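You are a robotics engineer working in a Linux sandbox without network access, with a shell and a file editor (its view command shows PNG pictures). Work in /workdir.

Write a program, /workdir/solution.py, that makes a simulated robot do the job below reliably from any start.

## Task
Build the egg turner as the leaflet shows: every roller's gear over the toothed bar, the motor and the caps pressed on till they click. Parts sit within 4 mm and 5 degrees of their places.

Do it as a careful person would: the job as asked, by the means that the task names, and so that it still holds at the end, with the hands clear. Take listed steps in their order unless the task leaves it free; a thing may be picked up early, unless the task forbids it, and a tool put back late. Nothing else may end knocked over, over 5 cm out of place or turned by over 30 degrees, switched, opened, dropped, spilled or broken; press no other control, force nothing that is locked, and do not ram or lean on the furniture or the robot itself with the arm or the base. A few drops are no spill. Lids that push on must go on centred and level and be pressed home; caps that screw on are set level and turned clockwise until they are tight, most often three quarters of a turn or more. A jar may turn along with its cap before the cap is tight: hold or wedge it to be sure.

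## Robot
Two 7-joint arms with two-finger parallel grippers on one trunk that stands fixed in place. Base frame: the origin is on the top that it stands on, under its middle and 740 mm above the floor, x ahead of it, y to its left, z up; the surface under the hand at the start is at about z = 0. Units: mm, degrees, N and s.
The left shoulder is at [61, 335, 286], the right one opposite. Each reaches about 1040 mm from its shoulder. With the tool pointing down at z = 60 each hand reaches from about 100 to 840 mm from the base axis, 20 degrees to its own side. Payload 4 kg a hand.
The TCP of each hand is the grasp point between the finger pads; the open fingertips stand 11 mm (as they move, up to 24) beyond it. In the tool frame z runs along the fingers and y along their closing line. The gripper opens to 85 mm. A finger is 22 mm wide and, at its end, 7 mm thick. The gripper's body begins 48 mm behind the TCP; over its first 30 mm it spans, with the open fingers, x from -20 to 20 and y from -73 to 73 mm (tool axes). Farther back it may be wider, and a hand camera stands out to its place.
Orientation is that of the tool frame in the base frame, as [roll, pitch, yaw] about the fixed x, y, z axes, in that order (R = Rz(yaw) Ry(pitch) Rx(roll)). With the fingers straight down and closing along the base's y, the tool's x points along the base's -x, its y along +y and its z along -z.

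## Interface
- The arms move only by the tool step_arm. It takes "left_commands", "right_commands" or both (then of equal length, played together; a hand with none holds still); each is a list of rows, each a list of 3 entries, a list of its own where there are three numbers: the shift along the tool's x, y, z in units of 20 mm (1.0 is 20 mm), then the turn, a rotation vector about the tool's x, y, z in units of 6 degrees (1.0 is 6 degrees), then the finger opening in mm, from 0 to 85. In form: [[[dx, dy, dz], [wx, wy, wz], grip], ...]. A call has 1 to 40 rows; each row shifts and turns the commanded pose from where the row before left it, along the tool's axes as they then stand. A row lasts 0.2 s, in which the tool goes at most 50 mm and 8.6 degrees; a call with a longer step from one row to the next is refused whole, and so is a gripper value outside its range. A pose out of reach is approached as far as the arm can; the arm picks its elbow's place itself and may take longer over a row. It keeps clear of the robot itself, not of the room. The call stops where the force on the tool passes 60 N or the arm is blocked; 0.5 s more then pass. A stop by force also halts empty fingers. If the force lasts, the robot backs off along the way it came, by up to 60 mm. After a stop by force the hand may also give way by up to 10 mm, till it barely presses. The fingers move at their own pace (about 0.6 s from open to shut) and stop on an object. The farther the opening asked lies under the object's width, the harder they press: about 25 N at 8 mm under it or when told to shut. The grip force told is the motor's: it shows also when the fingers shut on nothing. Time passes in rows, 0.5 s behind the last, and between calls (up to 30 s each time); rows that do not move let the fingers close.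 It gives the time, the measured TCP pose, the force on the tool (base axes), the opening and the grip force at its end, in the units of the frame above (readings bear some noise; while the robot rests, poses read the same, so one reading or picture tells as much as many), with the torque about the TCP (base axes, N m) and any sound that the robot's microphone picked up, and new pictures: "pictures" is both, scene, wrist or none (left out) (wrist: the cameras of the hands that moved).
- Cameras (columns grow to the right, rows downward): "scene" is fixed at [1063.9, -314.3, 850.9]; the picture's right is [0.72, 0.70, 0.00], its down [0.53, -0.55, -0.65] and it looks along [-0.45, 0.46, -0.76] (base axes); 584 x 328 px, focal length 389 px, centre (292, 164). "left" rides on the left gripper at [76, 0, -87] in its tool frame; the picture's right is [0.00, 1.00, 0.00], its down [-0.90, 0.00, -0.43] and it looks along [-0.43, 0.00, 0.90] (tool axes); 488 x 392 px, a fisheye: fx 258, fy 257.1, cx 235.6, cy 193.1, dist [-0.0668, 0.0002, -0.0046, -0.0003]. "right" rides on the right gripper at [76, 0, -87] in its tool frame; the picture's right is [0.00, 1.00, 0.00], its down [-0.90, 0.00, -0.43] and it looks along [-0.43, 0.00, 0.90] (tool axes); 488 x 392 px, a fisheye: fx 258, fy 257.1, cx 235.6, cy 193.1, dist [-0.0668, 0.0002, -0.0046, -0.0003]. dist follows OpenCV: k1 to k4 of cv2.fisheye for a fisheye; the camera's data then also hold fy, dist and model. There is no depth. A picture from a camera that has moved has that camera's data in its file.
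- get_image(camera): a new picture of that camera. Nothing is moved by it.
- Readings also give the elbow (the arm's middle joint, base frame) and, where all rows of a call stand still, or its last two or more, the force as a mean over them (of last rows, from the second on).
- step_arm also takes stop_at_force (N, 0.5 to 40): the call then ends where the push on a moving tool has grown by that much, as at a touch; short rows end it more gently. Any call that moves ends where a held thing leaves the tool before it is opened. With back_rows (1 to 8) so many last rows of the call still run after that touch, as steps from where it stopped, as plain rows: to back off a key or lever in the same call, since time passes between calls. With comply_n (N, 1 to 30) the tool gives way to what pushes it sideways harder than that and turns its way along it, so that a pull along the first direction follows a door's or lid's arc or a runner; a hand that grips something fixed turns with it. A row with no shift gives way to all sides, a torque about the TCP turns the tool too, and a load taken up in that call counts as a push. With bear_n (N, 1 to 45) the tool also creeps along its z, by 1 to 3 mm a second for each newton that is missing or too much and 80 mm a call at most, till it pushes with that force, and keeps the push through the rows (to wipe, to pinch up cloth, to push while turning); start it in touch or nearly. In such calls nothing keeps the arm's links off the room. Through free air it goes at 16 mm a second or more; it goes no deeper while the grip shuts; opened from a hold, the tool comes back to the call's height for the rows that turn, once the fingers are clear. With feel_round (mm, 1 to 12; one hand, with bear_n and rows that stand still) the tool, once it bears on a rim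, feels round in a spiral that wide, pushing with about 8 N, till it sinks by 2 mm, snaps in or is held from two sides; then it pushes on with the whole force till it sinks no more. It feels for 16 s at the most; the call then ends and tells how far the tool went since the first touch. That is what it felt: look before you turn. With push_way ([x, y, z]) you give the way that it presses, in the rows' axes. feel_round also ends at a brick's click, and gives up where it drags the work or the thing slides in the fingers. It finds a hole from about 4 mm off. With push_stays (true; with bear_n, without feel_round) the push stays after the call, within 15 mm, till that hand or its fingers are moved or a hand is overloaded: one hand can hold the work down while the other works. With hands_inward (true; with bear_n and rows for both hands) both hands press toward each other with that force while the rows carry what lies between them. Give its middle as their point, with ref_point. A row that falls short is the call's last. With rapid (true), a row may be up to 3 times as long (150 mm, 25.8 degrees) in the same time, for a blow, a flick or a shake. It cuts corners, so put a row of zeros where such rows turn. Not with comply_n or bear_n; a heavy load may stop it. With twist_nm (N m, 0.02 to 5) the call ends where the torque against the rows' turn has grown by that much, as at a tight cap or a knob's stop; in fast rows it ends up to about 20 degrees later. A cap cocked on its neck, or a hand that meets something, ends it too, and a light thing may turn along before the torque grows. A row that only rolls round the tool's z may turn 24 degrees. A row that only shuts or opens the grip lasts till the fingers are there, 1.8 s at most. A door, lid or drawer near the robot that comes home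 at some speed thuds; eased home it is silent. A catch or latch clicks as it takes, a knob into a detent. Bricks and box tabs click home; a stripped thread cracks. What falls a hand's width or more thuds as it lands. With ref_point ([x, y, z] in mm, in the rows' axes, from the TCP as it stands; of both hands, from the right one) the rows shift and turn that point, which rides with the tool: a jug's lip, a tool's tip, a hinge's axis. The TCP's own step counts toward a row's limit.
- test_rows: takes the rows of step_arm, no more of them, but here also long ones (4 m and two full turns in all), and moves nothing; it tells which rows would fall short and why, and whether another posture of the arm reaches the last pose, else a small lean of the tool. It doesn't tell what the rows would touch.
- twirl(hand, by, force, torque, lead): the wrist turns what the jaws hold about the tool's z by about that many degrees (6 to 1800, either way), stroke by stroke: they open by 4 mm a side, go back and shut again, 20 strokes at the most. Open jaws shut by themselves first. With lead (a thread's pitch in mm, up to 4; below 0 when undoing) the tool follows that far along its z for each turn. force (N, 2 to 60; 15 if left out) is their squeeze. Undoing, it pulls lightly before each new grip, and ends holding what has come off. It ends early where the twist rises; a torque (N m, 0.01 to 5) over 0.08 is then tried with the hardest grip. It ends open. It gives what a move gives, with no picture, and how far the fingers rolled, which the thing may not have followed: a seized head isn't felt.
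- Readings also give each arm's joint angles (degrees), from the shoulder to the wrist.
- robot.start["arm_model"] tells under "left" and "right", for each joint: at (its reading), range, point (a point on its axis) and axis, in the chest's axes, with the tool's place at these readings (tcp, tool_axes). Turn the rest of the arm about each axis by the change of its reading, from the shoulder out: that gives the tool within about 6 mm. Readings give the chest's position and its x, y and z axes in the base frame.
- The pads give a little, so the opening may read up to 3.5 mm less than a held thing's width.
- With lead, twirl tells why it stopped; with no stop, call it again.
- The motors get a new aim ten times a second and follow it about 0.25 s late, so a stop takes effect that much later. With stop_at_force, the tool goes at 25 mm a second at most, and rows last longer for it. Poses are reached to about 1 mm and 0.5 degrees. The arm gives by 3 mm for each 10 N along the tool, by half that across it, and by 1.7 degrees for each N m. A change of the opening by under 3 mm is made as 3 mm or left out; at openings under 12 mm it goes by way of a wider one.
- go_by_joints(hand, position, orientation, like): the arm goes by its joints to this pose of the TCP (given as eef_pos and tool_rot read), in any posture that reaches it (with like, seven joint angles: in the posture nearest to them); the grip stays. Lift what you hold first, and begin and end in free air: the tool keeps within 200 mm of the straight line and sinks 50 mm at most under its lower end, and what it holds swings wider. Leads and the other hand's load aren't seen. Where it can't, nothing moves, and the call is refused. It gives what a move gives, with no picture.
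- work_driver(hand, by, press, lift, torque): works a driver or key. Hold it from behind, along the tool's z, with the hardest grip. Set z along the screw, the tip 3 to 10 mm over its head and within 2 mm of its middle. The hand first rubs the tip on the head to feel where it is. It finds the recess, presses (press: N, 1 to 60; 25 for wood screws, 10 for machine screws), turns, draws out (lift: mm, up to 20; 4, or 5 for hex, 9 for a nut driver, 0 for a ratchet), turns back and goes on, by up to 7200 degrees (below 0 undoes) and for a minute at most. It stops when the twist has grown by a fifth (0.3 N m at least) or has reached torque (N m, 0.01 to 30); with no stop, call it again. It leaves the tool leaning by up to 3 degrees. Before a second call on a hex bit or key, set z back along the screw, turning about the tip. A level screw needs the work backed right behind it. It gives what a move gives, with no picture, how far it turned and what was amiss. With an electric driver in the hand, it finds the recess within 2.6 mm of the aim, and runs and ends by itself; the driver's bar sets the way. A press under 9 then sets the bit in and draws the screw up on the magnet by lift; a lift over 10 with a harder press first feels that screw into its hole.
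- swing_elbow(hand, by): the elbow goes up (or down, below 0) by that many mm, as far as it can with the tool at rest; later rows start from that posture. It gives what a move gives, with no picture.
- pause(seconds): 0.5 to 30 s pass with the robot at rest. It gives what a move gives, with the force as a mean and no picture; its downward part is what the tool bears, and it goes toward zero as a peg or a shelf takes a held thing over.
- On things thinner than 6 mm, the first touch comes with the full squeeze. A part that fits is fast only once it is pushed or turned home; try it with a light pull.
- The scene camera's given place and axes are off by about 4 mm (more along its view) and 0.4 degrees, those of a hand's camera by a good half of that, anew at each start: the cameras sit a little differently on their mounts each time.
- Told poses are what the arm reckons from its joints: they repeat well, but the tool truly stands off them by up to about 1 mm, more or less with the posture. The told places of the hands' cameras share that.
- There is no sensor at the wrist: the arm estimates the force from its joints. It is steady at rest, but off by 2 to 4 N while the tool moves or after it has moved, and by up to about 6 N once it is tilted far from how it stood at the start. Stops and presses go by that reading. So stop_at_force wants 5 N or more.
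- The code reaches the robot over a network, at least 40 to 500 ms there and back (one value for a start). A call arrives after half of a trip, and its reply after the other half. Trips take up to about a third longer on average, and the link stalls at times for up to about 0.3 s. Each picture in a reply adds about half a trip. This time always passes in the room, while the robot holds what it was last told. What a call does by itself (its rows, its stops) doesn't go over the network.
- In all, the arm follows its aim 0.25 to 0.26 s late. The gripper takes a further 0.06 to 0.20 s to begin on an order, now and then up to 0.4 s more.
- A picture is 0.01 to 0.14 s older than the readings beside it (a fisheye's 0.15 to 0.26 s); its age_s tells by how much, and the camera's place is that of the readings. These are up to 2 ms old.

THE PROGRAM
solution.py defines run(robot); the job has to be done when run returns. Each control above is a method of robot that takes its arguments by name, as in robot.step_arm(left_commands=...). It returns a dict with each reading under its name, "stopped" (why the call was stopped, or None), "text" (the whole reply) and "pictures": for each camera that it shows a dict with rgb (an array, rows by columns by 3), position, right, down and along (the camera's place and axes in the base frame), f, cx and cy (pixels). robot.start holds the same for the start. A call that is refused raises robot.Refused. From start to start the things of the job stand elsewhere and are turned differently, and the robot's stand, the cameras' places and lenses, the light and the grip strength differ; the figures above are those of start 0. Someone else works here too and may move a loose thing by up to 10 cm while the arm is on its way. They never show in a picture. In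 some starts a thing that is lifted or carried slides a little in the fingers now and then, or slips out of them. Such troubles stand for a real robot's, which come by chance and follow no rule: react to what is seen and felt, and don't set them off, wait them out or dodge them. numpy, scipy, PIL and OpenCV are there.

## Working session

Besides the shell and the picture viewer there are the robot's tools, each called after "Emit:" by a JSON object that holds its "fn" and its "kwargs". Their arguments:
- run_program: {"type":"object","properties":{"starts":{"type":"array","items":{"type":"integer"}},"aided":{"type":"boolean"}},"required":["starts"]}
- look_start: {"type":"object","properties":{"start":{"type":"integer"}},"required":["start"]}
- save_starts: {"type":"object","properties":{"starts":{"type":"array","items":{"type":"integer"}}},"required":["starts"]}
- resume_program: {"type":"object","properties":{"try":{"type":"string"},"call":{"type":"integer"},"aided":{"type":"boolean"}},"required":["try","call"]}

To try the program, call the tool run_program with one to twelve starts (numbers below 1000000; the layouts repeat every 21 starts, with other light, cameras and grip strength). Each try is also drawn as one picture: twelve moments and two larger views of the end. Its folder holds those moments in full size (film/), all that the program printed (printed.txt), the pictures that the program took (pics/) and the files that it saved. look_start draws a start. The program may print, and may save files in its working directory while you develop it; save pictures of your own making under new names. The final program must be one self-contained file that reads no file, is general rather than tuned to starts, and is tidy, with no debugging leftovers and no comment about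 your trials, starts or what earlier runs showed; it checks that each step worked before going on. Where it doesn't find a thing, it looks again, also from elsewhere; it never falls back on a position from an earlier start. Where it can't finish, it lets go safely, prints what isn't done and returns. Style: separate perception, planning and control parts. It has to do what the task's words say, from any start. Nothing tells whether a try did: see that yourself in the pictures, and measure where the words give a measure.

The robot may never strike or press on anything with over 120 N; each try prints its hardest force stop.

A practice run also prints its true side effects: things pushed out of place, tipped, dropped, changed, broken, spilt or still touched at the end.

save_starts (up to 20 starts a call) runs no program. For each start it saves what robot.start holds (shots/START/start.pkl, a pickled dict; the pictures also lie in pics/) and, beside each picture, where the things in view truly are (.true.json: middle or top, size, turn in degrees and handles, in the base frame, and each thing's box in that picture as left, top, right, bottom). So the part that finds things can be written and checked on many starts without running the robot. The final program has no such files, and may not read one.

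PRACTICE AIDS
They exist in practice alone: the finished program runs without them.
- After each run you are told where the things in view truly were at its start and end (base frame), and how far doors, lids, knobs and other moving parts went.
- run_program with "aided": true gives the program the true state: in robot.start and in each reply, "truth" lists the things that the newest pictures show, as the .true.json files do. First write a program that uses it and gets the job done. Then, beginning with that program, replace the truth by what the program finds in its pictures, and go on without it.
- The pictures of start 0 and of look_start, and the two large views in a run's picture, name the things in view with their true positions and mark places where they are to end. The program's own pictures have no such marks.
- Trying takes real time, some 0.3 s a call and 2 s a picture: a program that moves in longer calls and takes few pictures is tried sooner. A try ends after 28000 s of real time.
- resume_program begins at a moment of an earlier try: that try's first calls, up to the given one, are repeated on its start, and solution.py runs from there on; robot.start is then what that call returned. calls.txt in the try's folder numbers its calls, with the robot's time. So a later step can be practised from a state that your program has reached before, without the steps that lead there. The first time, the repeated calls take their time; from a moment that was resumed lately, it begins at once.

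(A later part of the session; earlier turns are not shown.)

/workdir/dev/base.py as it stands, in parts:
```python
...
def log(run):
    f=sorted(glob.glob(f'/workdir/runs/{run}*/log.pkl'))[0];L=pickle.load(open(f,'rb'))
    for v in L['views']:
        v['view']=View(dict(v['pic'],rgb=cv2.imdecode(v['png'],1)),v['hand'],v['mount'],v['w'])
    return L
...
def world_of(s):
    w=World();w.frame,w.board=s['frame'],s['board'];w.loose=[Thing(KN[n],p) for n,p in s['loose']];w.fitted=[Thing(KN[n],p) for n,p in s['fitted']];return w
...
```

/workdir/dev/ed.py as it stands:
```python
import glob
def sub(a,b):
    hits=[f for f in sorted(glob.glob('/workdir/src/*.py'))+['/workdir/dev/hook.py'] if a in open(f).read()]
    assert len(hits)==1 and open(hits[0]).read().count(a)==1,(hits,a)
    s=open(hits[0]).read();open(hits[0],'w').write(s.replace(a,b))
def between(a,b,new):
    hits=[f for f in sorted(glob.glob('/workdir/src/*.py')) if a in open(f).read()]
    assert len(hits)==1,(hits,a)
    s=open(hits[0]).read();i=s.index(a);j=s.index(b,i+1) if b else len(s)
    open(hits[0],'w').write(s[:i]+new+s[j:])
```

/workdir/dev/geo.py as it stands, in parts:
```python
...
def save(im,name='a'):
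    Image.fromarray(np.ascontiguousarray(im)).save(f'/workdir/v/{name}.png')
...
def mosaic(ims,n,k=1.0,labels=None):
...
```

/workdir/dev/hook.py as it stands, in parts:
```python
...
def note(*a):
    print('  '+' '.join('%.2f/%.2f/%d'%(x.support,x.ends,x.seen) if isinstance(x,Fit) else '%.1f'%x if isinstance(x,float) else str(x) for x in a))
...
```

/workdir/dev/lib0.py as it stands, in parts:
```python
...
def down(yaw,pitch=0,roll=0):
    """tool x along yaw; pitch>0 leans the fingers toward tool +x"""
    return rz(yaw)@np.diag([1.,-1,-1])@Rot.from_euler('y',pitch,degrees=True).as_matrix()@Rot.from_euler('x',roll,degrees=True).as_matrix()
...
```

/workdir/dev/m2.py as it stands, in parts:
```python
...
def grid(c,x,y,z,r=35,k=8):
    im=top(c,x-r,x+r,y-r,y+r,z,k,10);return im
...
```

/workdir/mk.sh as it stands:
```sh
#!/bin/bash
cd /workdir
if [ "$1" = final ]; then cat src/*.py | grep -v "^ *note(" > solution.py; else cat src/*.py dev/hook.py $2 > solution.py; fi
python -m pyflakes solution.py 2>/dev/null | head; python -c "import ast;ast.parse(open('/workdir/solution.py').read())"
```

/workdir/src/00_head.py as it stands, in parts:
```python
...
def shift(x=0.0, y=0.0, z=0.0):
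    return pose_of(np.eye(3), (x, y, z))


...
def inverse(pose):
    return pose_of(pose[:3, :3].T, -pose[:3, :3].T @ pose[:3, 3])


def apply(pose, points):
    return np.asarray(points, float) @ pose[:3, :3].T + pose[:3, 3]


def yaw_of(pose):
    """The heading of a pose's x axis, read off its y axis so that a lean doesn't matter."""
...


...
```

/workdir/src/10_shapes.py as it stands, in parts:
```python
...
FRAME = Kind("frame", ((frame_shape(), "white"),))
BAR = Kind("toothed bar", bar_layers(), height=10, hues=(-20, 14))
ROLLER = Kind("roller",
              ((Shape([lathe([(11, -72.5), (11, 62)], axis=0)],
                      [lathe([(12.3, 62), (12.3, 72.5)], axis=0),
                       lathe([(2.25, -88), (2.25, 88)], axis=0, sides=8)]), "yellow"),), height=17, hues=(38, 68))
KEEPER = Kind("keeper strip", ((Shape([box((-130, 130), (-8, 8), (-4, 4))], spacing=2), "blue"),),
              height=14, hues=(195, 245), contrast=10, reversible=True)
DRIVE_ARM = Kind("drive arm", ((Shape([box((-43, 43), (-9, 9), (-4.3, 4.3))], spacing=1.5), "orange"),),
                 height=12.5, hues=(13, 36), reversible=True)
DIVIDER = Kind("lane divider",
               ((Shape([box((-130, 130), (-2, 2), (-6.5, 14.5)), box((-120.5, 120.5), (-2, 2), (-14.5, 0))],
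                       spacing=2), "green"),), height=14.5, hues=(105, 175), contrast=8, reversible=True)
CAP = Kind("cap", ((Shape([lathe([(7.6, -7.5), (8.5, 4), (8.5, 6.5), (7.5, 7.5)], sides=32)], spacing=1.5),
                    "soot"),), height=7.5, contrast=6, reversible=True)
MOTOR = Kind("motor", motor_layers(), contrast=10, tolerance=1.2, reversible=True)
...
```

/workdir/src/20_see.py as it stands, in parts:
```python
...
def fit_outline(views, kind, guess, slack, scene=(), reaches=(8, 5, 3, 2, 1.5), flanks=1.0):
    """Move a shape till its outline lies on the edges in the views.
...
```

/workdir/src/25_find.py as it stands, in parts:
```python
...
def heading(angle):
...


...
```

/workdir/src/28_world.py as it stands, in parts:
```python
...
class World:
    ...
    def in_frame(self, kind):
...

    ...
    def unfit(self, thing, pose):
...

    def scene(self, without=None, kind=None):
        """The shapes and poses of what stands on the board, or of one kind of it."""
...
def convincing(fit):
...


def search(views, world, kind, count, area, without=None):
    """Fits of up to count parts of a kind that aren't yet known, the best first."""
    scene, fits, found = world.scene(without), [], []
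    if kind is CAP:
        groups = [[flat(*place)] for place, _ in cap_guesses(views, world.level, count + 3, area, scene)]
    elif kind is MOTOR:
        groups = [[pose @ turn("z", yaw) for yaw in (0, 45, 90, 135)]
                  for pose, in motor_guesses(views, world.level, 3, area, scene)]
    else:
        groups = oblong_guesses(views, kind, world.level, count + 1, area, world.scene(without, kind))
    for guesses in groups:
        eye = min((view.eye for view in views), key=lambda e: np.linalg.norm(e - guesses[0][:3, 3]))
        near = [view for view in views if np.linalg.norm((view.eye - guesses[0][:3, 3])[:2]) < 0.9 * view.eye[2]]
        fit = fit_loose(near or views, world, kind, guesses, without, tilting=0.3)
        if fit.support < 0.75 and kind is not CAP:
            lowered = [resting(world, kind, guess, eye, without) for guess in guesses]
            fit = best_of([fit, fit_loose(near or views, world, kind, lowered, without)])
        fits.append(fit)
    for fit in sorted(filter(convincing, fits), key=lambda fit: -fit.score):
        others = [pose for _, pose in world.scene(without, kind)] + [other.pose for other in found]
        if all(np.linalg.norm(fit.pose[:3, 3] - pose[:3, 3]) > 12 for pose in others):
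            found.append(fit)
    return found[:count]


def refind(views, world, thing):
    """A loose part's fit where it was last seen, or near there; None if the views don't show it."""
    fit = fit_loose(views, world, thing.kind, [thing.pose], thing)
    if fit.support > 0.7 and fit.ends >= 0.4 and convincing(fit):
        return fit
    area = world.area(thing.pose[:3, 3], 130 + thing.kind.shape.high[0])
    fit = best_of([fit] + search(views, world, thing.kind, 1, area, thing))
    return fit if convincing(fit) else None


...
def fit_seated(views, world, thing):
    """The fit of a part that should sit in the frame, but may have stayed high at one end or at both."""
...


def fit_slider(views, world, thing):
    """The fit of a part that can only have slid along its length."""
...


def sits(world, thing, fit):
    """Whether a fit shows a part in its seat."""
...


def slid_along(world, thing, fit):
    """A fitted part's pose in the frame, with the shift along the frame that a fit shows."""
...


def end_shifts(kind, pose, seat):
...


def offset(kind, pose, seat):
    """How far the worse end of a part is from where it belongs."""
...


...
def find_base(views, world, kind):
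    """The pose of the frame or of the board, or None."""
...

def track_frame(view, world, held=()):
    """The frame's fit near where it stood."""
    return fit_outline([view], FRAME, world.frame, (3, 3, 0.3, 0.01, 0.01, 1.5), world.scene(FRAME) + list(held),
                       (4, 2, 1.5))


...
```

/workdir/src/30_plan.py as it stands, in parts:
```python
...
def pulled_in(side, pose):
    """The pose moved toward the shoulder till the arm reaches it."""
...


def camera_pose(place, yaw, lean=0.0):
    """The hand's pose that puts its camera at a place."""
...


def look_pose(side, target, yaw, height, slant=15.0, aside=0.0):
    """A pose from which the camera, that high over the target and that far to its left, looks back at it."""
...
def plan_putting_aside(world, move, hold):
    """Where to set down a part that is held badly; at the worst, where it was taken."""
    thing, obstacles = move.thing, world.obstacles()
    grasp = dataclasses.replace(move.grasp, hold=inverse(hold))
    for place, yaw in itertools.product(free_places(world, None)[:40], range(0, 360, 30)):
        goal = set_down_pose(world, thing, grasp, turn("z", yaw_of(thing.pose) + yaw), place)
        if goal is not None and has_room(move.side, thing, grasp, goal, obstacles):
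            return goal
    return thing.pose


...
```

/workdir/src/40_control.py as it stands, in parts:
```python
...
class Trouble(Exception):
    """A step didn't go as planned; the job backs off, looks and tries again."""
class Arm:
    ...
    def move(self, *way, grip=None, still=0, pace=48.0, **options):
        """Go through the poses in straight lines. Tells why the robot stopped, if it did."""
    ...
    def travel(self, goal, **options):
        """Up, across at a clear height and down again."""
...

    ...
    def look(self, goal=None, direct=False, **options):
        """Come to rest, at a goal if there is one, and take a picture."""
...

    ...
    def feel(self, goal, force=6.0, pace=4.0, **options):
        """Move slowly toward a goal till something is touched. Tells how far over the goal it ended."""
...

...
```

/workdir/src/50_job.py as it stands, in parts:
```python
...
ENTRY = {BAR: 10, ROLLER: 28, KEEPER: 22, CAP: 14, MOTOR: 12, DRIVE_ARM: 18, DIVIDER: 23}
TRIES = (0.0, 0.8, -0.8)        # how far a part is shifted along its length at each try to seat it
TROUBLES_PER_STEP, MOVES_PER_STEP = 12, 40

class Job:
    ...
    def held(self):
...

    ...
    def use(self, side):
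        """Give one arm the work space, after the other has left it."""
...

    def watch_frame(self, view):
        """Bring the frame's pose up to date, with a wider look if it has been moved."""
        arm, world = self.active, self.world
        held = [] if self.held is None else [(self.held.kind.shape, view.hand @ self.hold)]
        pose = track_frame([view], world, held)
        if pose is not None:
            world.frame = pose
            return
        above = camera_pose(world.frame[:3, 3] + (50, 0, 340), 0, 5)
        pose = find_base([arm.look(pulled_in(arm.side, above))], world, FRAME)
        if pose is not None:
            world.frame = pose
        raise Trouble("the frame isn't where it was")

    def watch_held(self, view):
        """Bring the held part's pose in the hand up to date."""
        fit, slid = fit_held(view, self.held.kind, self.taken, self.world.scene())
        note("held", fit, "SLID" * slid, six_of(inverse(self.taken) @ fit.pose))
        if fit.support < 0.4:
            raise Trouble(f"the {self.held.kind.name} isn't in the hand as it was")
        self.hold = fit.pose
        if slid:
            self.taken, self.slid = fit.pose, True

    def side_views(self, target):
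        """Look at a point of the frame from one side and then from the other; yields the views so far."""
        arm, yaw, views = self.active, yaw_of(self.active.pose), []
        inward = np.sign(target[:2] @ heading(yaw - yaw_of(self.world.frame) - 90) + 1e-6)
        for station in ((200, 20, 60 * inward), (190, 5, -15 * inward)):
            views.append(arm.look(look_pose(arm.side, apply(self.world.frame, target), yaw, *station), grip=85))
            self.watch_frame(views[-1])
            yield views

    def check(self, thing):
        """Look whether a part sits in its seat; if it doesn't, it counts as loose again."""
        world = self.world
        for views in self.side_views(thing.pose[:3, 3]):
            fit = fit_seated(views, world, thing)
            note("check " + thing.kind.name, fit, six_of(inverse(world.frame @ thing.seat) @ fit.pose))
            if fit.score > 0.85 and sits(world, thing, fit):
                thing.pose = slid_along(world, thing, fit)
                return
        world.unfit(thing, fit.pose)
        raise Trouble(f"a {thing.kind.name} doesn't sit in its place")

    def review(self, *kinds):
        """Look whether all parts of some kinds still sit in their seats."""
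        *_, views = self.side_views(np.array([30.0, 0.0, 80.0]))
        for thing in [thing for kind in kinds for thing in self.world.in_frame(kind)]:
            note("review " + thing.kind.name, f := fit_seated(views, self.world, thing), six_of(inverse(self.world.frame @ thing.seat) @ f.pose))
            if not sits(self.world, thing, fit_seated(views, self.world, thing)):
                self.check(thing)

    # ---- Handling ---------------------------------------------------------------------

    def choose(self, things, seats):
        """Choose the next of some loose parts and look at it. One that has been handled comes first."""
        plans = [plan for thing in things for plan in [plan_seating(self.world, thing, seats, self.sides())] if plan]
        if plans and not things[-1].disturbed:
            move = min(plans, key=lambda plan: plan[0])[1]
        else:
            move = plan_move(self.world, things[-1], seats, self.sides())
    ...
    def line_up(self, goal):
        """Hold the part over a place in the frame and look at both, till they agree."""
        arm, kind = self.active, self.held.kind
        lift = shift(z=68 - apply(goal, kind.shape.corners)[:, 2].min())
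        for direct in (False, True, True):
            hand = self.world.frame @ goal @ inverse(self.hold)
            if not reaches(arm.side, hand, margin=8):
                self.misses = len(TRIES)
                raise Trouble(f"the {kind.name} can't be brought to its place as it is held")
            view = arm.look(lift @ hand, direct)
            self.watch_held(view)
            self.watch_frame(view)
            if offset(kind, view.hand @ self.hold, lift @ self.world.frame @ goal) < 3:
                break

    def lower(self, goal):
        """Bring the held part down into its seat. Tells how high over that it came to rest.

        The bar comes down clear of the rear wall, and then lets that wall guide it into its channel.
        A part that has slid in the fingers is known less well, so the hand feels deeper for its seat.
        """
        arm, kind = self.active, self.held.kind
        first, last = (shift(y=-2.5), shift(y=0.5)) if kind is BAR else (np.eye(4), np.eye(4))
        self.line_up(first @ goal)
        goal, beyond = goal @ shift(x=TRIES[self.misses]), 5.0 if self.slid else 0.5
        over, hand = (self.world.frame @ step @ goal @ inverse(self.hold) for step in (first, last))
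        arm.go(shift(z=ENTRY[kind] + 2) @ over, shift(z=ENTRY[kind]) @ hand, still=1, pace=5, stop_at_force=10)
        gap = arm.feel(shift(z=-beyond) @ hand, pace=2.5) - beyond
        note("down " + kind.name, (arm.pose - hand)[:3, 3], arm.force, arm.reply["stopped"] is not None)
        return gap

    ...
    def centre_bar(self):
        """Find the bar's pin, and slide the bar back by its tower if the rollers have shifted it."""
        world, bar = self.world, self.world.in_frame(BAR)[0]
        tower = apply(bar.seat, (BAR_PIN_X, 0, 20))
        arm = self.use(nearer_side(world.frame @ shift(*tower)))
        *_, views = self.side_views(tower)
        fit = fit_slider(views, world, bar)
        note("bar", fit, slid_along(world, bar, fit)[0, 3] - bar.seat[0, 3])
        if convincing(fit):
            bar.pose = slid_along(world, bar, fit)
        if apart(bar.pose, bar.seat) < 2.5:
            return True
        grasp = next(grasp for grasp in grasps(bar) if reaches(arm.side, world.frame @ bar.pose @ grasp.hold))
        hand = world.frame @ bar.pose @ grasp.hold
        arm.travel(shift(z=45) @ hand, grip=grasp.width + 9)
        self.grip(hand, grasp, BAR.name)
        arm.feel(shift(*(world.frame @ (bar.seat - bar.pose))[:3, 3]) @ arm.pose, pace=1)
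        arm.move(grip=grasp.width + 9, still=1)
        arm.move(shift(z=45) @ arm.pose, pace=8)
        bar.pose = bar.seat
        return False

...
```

```bash
cd /workdir/dev; cat > t.py <<'E'
from base import *
for st in (6,7,9,11,12,15,17,20,29,37,39):
    L=log(f'013_start{st}');V=L['views']
    idx=[k for k,v in enumerate(V) if v['who'][:2]==['side_views','review']]
    out=[]
    for a,K in zip(idx[::2],((ROLLER,),(KEEPER,),(DRIVE_ARM,DIVIDER))):
        w=world_of(V[a+2]['state'] if a+2<len(V) else L['end'])
        f0=track_frame(V[a]['view'],world_of(V[a]['state'])).pose
        w.frame=track_frame(V[a+1]['view'],world_of(V[a+1]['state'])).pose
        V[a]['view'].hand=w.frame@inverse(f0)@V[a]['view'].hand
        for t in w.fitted:
            if t.kind in K:
                t.seat=t.pose
                f=fit_seated([V[a]['view'],V[a+1]['view']],w,t)
                e=end_shifts(t.kind,f.pose,w.frame@t.seat)
                out.append('%s%.2f(%.1f %.1f)'%(t.kind.name[0],f.support,*e[:,2]))
    print(st,' '.join(out))
E
time python t.py | cut -c1-250
```

```text
6 r0.99(0.5 -0.1) r0.99(0.7 0.1) r0.98(1.3 0.8) r0.97(1.7 0.8) r1.00(1.1 0.7) r0.99(0.7 0.8) k1.00(-1.8 0.2) k0.93(-1.9 0.6) d0.71(-0.4 -0.3) l0.97(-2.7 0.4) l0.99(-2.8 -0.9)
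7 r0.99(1.2 -0.1) r0.99(0.8 -0.1) r0.96(1.6 0.5) r0.95(1.6 0.5) r0.98(1.3 0.1) r0.98(1.0 0.6) k1.00(-2.1 -0.0) k0.90(-1.9 -1.0) d0.82(0.3 0.0) l0.98(-7.0 0.0) l0.99(-6.0 -0.4)
9 r0.98(0.1 0.8) r0.99(0.1 0.4) r0.97(1.0 0.9) r0.95(1.6 1.1) r0.98(1.1 1.1) r0.99(0.1 1.4) k0.98(-3.4 -0.9) k0.89(-3.9 -0.7) d0.67(1.2 0.6) l0.99(0.2 0.8) l0.99(0.6 0.1)
11 r0.98(0.4 0.1) r0.98(0.6 -0.2) r0.98(1.4 0.1) r0.97(1.6 0.2) r0.97(1.2 0.3) r0.99(0.4 0.4) k1.00(-2.7 -0.8) k0.93(-2.3 -1.5) d0.74(-0.2 -0.5) l0.97(-1.6 0.7) l0.99(-1.0 -0.1)
12 r0.98(0.4 0.8) r0.98(0.6 0.6) r0.98(0.9 1.2) r0.96(1.4 1.3) r0.99(0.9 0.9) r0.99(0.1 1.0) k0.99(-1.3 -1.2) k0.83(-0.5 -0.1) d0.74(-0.4 -0.2) l0.98(-6.8 6.6) l0.99(-6.2 -0.7)
15 r0.99(0.4 -0.0) r0.99(0.5 -0.1) r0.99(1.3 0.1) r0.98(1.4 0.4) r0.99(0.7 0.4) r0.99(0.4 1.1) k1.00(1.1 0.3) k0.90(-0.4 -0.3) d0.75(0.2 0.1) l0.97(1.0 1.5) l0.99(1.3 1.0)
17 r0.99(0.1 -0.1) r0.99(0.3 -0.0) r0.98(1.3 0.5) r0.96(1.8 1.1) r0.98(1.3 1.0) r0.99(0.9 1.0) k1.00(-1.8 1.7) k0.88(-1.5 0.3) d0.70(-0.4 0.0) l0.97(-1.1 0.9) l0.96(-0.6 0.1)
20 r0.99(0.4 -0.5) r0.98(1.2 -0.3) r0.98(1.5 0.2) r0.96(2.2 0.8) r0.97(1.6 0.5) r0.99(1.7 1.2) k0.99(0.1 -0.2) k0.81(0.3 -0.1) d0.73(-0.5 0.0) l0.97(3.8 2.0) l0.98(3.5 1.2)
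29 r0.98(0.1 0.9) r0.97(0.5 0.9) r0.95(0.3 1.4) r0.97(1.3 1.3) r0.97(1.2 1.3) r0.98(0.0 1.7) k0.94(-5.3 -2.1) k0.97(-7.0 -2.2) d0.66(0.3 0.6) l0.99(-1.5 0.4) l0.99(-0.8 0.1)
37 r0.97(-0.1 0.5) r0.99(-0.1 1.3) r0.98(0.2 1.9) r0.98(0.6 1.6) r0.98(0.7 1.5) r0.99(-0.7 1.3) k0.96(-1.0 0.2) k0.96(-2.0 0.5) d0.74(0.3 1.0) l0.92(2.2 2.0) l0.98(1.5 0.4)
39 r0.99(0.3 0.6) r0.99(0.5 0.7) r0.98(0.9 1.4) r0.98(1.0 1.1) r0.99(1.2 0.9) r1.00(0.3 1.1) k0.95(-2.2 -0.1) k0.94(-2.1 -1.1) d0.71(-0.8 -1.4) l0.99(0.1 0.4) l0.82(-0.8 0.4)
real	0m25.199s
user	0m38.845s
sys	0m0.345s
```

```bash
cd /workdir/dev; cat > t.py <<'E'
from base import *
import matplotlib;matplotlib.use('Agg');import matplotlib.pyplot as plt
fig,ax=plt.subplots(3,2,figsize=(16,10))
for a,st in zip(ax.flat,(7,12,29,20,9,15)):
    L=log(f'013_start{st}');V=L['views']
    F0=V[13]['state']['frame'];r=[]
    for k in range(13,len(V)-1):
        if V[k]['who'][0] in('line_up','side_views'):
            d=inverse(F0)@V[k+1]['state']['frame']
            r.append((k,d[0,3],apply(d,(130,0,0))[1],apply(d,(-130,0,0))[1],V[k]['who'][0]=='line_up',V[k]['side']=='left'))
    r=np.array(r,float)
    for j,n in ((1,'x'),(2,'y motor end'),(3,'y other end')):
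        l,=a.plot(r[:,0],r[:,j],'-',label=n);a.plot(r[r[:,4]>0,0],r[r[:,4]>0,j],'o',color=l.get_color())
    a.plot(r[:,0],r[:,5]*0.3-3,'k.');a.set_title(st);a.grid();a.legend()
plt.tight_layout();plt.savefig('/workdir/v/a.png',dpi=80)
E
time python t.py 2>&1| tail -3 | cut -c1-250
```

```text
    import matplotlib;matplotlib.use('Agg');import matplotlib.pyplot as plt
    ^^^^^^^^^^^^^^^^^
ModuleNotFoundError: No module named 'matplotlib'
real	0m0.608s
user	0m0.867s
sys	0m0.052s
```

View /workdir/v/a.png

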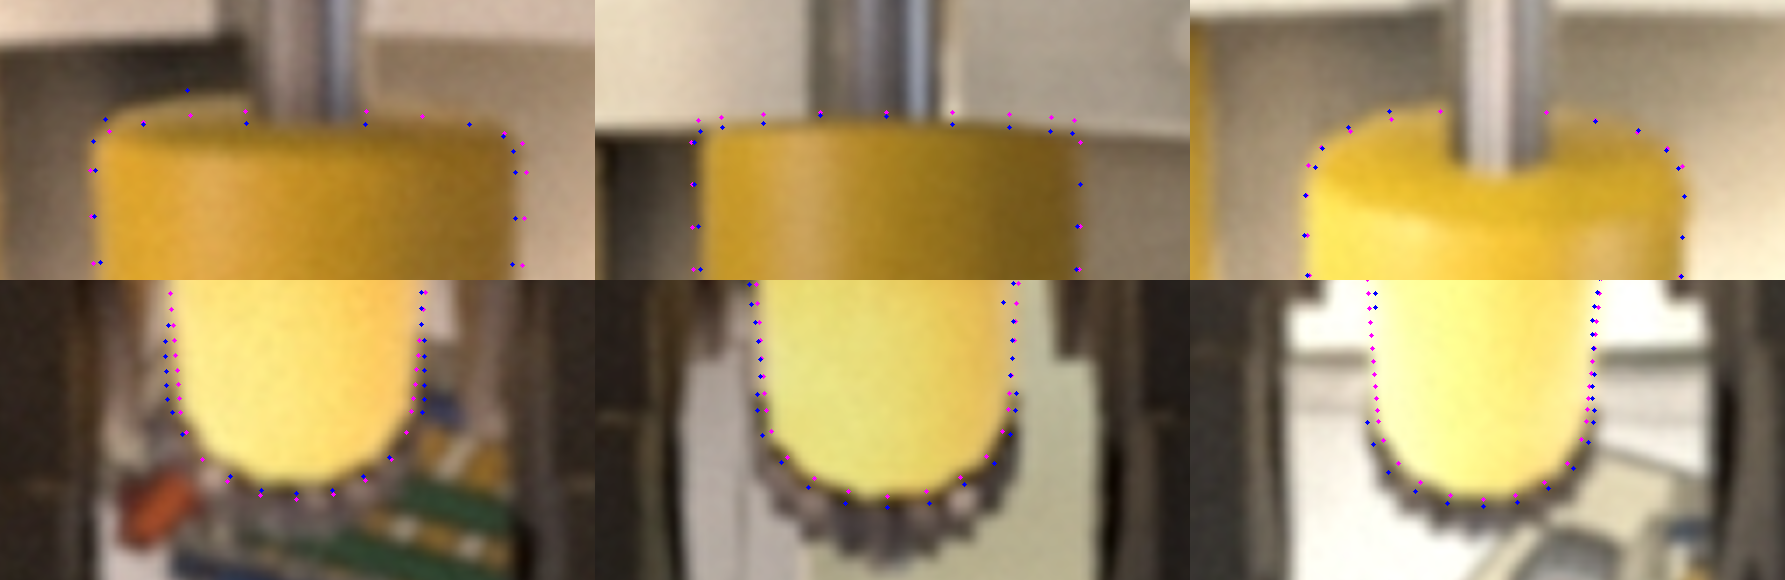

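```bash
cd /workdir/dev; cat >> base.py <<'E'
def plot(series,xr,yr,size=(700,260),title=''):
    im=np.full((size[1],size[0],3),255,np.uint8)
    def px(x,y): return int((x-xr[0])/(xr[1]-xr[0])*(size[0]-1)),int((yr[1]-y)/(yr[1]-yr[0])*(size[1]-1))
    for y in range(int(yr[0]),int(yr[1])+1): cv2.line(im,px(xr[0],y),px(xr[1],y),(120,)*3 if y==0 else (225,)*3,1)
    for (x,y,m),c in zip(series,((200,0,0),(0,140,0),(0,0,220),(0,0,0))):
        p=[px(a,b) for a,b in zip(x,y)];cv2.polylines(im,[np.array(p)],False,c,1,cv2.LINE_AA)
        for q,k in zip(p,m):
            if k: cv2.circle(im,q,3,c,-1)
    cv2.putText(im,title,(5,15),0,.5,(0,0,0));return im
E
cat > t.py <<'E'
from base import *
ims=[]
for st in (7,12,29,20,9,15):
    L=log(f'013_start{st}');V=L['views']
    F0=V[13]['state']['frame'];r=[]
    for k in range(13,len(V)-1):
        if V[k]['who'][0] in('line_up','side_views'):
            d=inverse(F0)@V[k+1]['state']['frame']
            r.append((k,d[0,3],apply(d,(130,0,0))[1],apply(d,(-130,0,0))[1],V[k]['who'][0]=='line_up',V[k]['side']=='left'))
    r=np.array(r,float)
    ims.append(plot([(r[:,0],r[:,j],r[:,4]) for j in (1,2,3)]+[(r[:,0],r[:,5]*.4-4.8,r[:,4]*0)],(10,125),(-5,5),title=str(st)))
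save(mosaic(ims,2))
E
time python t.py 2>&1| tail -3 | cut -c1-250
```

```text
real	0m3.695s
user	0m3.722s
sys	0m0.261s
```

View /workdir/v/a.png

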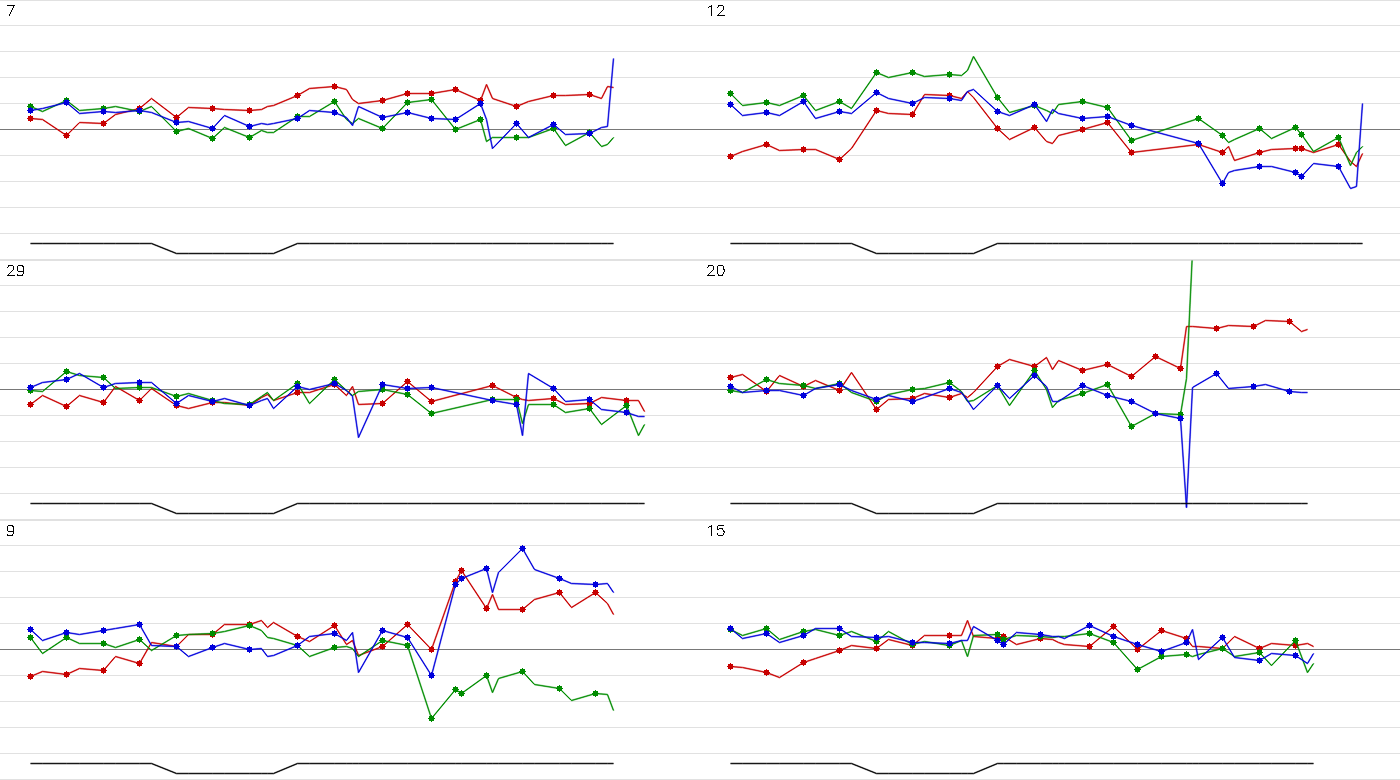

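```bash
cd /workdir; cat > dev/e.py <<'E'
from ed import *
sub('''def track_frame(view, world, held=()):
    """The frame's fit near where it stood."""
    return fit_outline([view], FRAME, world.frame, (3, 3, 0.3, 0.01, 0.01, 1.5), world.scene(FRAME) + list(held),
                       (4, 2, 1.5))
''','''def track_frame(views, world, held):
    """The frame's fit near where it stood."""
    return fit_outline(views, FRAME, world.frame, (3, 3, 0.3, 0.01, 0.01, 1.5), world.scene(FRAME) + held,
                       (6, 4, 2, 1.5))
''')
sub('''def search(views, world, kind, count, area, without=None):''','''def certain(fit):
    return convincing(fit) and fit.support > 0.7 and fit.ends >= 0.4


def search(views, world, kind, count, area, without=None):''')
sub('''    if fit.support > 0.7 and fit.ends >= 0.4 and convincing(fit):
''','''    if certain(fit):
''')
between('    def watch_frame(','    def watch_held(','''    def watch_frame(self, views):
        """Bring the frame's pose up to date. Where close views leave a doubt, one from high up decides."""
        arm, world = self.active, self.world
        fit = track_frame(views, world, [(self.held.kind.shape, arm.pose @ self.hold)] if self.task else [])
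        if not certain(fit):
            note("frame in doubt", fit)
            back, above = arm.pose, camera_pose(world.frame[:3, 3] + (50, 0, 340), 0, 5)
            pose = find_base([arm.look(pulled_in(arm.side, above))], world, FRAME)
            if pose is None:
                raise Trouble("the frame isn't in sight")
            if offset(FRAME, pose, fit.pose) > 4:
                world.frame = pose
                raise Trouble("the frame isn't where it was")
            arm.travel(back)
        world.frame = fit.pose

''')
between('    def side_views(','    # ---- Handling','''    def side_views(self, target):
        """Look at a point of the frame from over the frame's middle and from straight above."""
        arm, yaw = self.active, yaw_of(self.active.pose)
        inward = np.sign(target[:2] @ heading(yaw - yaw_of(self.world.frame) - 90) + 1e-6)
        views = [arm.look(look_pose(arm.side, apply(self.world.frame, target), yaw, 200, 20, aside * inward), grip=85)
                 for aside in (110, -15)]
        self.watch_frame(views)
        return views

    def check(self, thing):
        """Look whether a part sits in its seat; if it doesn't, it counts as loose again."""
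        world = self.world
        fit = fit_seated(self.side_views(thing.pose[:3, 3]), world, thing)
        note("check " + thing.kind.name, fit, *end_shifts(thing.kind, fit.pose, world.frame @ thing.seat))
        if fit.score < 0.75 or not sits(world, thing, fit):
            world.unfit(thing, fit.pose)
            raise Trouble(f"a {thing.kind.name} doesn't sit in its place")
        thing.pose = slid_along(world, thing, fit)

    def review(self, *kinds):
        """Look whether all parts of some kinds still sit in their seats."""
        world, views = self.world, self.side_views(np.array([30.0, 0.0, 80.0]))
        for thing in [thing for kind in kinds for thing in world.in_frame(kind)]:
            fit = fit_seated(views, world, thing)
            note("review " + thing.kind.name, fit, *end_shifts(thing.kind, fit.pose, world.frame @ thing.seat))
            if not sits(world, thing, fit):
                self.check(thing)

''')
sub('''            self.watch_frame(view)
            if offset''','''            self.watch_frame([view])
            if offset''')
sub('''        *_, views = self.side_views(tower)
        fit = fit_slider(views, world, bar)
''','''        fit = fit_slider(self.side_views(tower), world, bar)
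''')
sub('''TRIES = (0.0, 0.8, -0.8)        # how far a part is shifted along its length at each try to seat it
''','''# Each try to seat a part: by how many steps it is shifted along its length, and how firmly it is put down.
TRIES = ((0, 6), (1, 10), (-1, 10))
STEP = {BAR: 0.8, ROLLER: 2.0, KEEPER: 0.8, CAP: 0.8, MOTOR: 0.8, DRIVE_ARM: 0.8, DIVIDER: 1.8}
''')
sub('''        goal, beyond = goal @ shift(x=TRIES[self.misses]), 5.0 if self.slid else 0.5
''','''        steps, force = TRIES[self.misses]
        goal, beyond = goal @ shift(x=steps * STEP[kind]), 5.0 if self.slid else 0.5
''')
sub('''        gap = arm.feel(shift(z=-beyond) @ hand, pace=2.5) - beyond''','''        gap = arm.feel(shift(z=-beyond) @ hand, force, pace=2.5) - beyond''')
sub('''    """Where to set down a part that is held badly; at the worst, where it was taken."""
    thing, obstacles = move.thing, world.obstacles()
''','''    """Where to set down a part that is held badly. A divider, which can't stand alone, goes back where it was."""
    thing, obstacles = move.thing, world.obstacles()
    if thing.kind is DIVIDER:
        return thing.pose
''')
E
cd dev; python e.py; cd ..; ./mk.sh; cat dev/plan_t.py; grep -n "divider" runs/013_start12/printed.txt | tail; sed -n '/true/,$p' runs/013_start12/calls.txt | head -3; ls runs/013_start12
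```

```text
from base import *
import warnings;warnings.simplefilter('ignore')
W=pickle.load(open('worlds.pkl','rb'))
for st in [int(a) for a in sys.argv[1:]] or STARTS:
    w=World();w.frame,w.board,L=W[st];w.loose=[Thing(KN[n],p) for n,p in L];act='left';out=[];t0=time.time()
    for kind in SEATS:
        n=0
        while open_seats(w,kind) and n<14:
            n+=1;sides={s:0. if s==act else 1.5 for s in SHOULDERS};ss=open_seats(w,kind)
            things=[t for t in w.loose if t.kind is kind];plans=[p for t in things for p in [plan_seating(w,t,ss,sides)] if p]
            if not things: break
            th=min(plans,key=lambda p:p[0])[1].thing if plans else things[-1]
            m=plan_move(w,th,ss,sides)
            if m is None: out.append('NONE '+kind.name+str(P(th.pose)));break
            act=m.side;h=th.pose@m.grasp.hold
            if m.seat is None:
                out.append('%s>%s%s(%d,%d|%d,%d)'%(kind.name[0],act[0],np.round(m.goal[:2,3]).astype(int),yaw_of(h),180-tilt_of(h),yaw_of(m.goal@m.grasp.hold),180-tilt_of(m.goal@m.grasp.hold)));th.pose=m.goal if tilt_of(m.goal)>45 or kind is not CAP else flat(*m.goal[:2,3],w.level+7.5)
                w.loose.remove(th);w.loose.append(th)
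            else:
                if m.grasp.cost>0: out.append('%s%s%.0f'%(kind.name[0].upper(),act[0],m.grasp.cost))
                w.fit(th,m.seat)
    print(st,' '.join(out),'%.0fs'%(time.time()-t0))
83:[c250 v107 t658] pick left lane divider cost 0.0 [582. 531.  24.]
86:  down lane divider [-0.2 -0.8 -3.5] [-0.5 -0.5  2.1] True
88:  check lane divider 0.96/0.78/280 [ 1.6  1.2  0.   0.  -0.   0.4]
89:[c265 v114 t691] pick left lane divider cost 0.0 [582. 578.  24.]
91:  down lane divider [ 0.2 -0.   0.5] [-1.4 -0.6  0.9] False
93:  check lane divider 0.99/1.00/282 [ 0.8 -0.  -0.  -0.  -0.   0.3]
95:  review lane divider 0.63/0.65/469 [ 2.1 -1.2  1.2 -0.  -0.   0.6]
96:  check lane divider 0.94/0.74/280 [ 1.7  1.1  0.1  0.  -0.   0.2]
97:  review lane divider 0.99/1.00/359 [ 0.  -0.3  0.2 -0.   0.   0.2]
calls.txt
film
film.png
log.pkl
pics
printed.txt
solution.py
```

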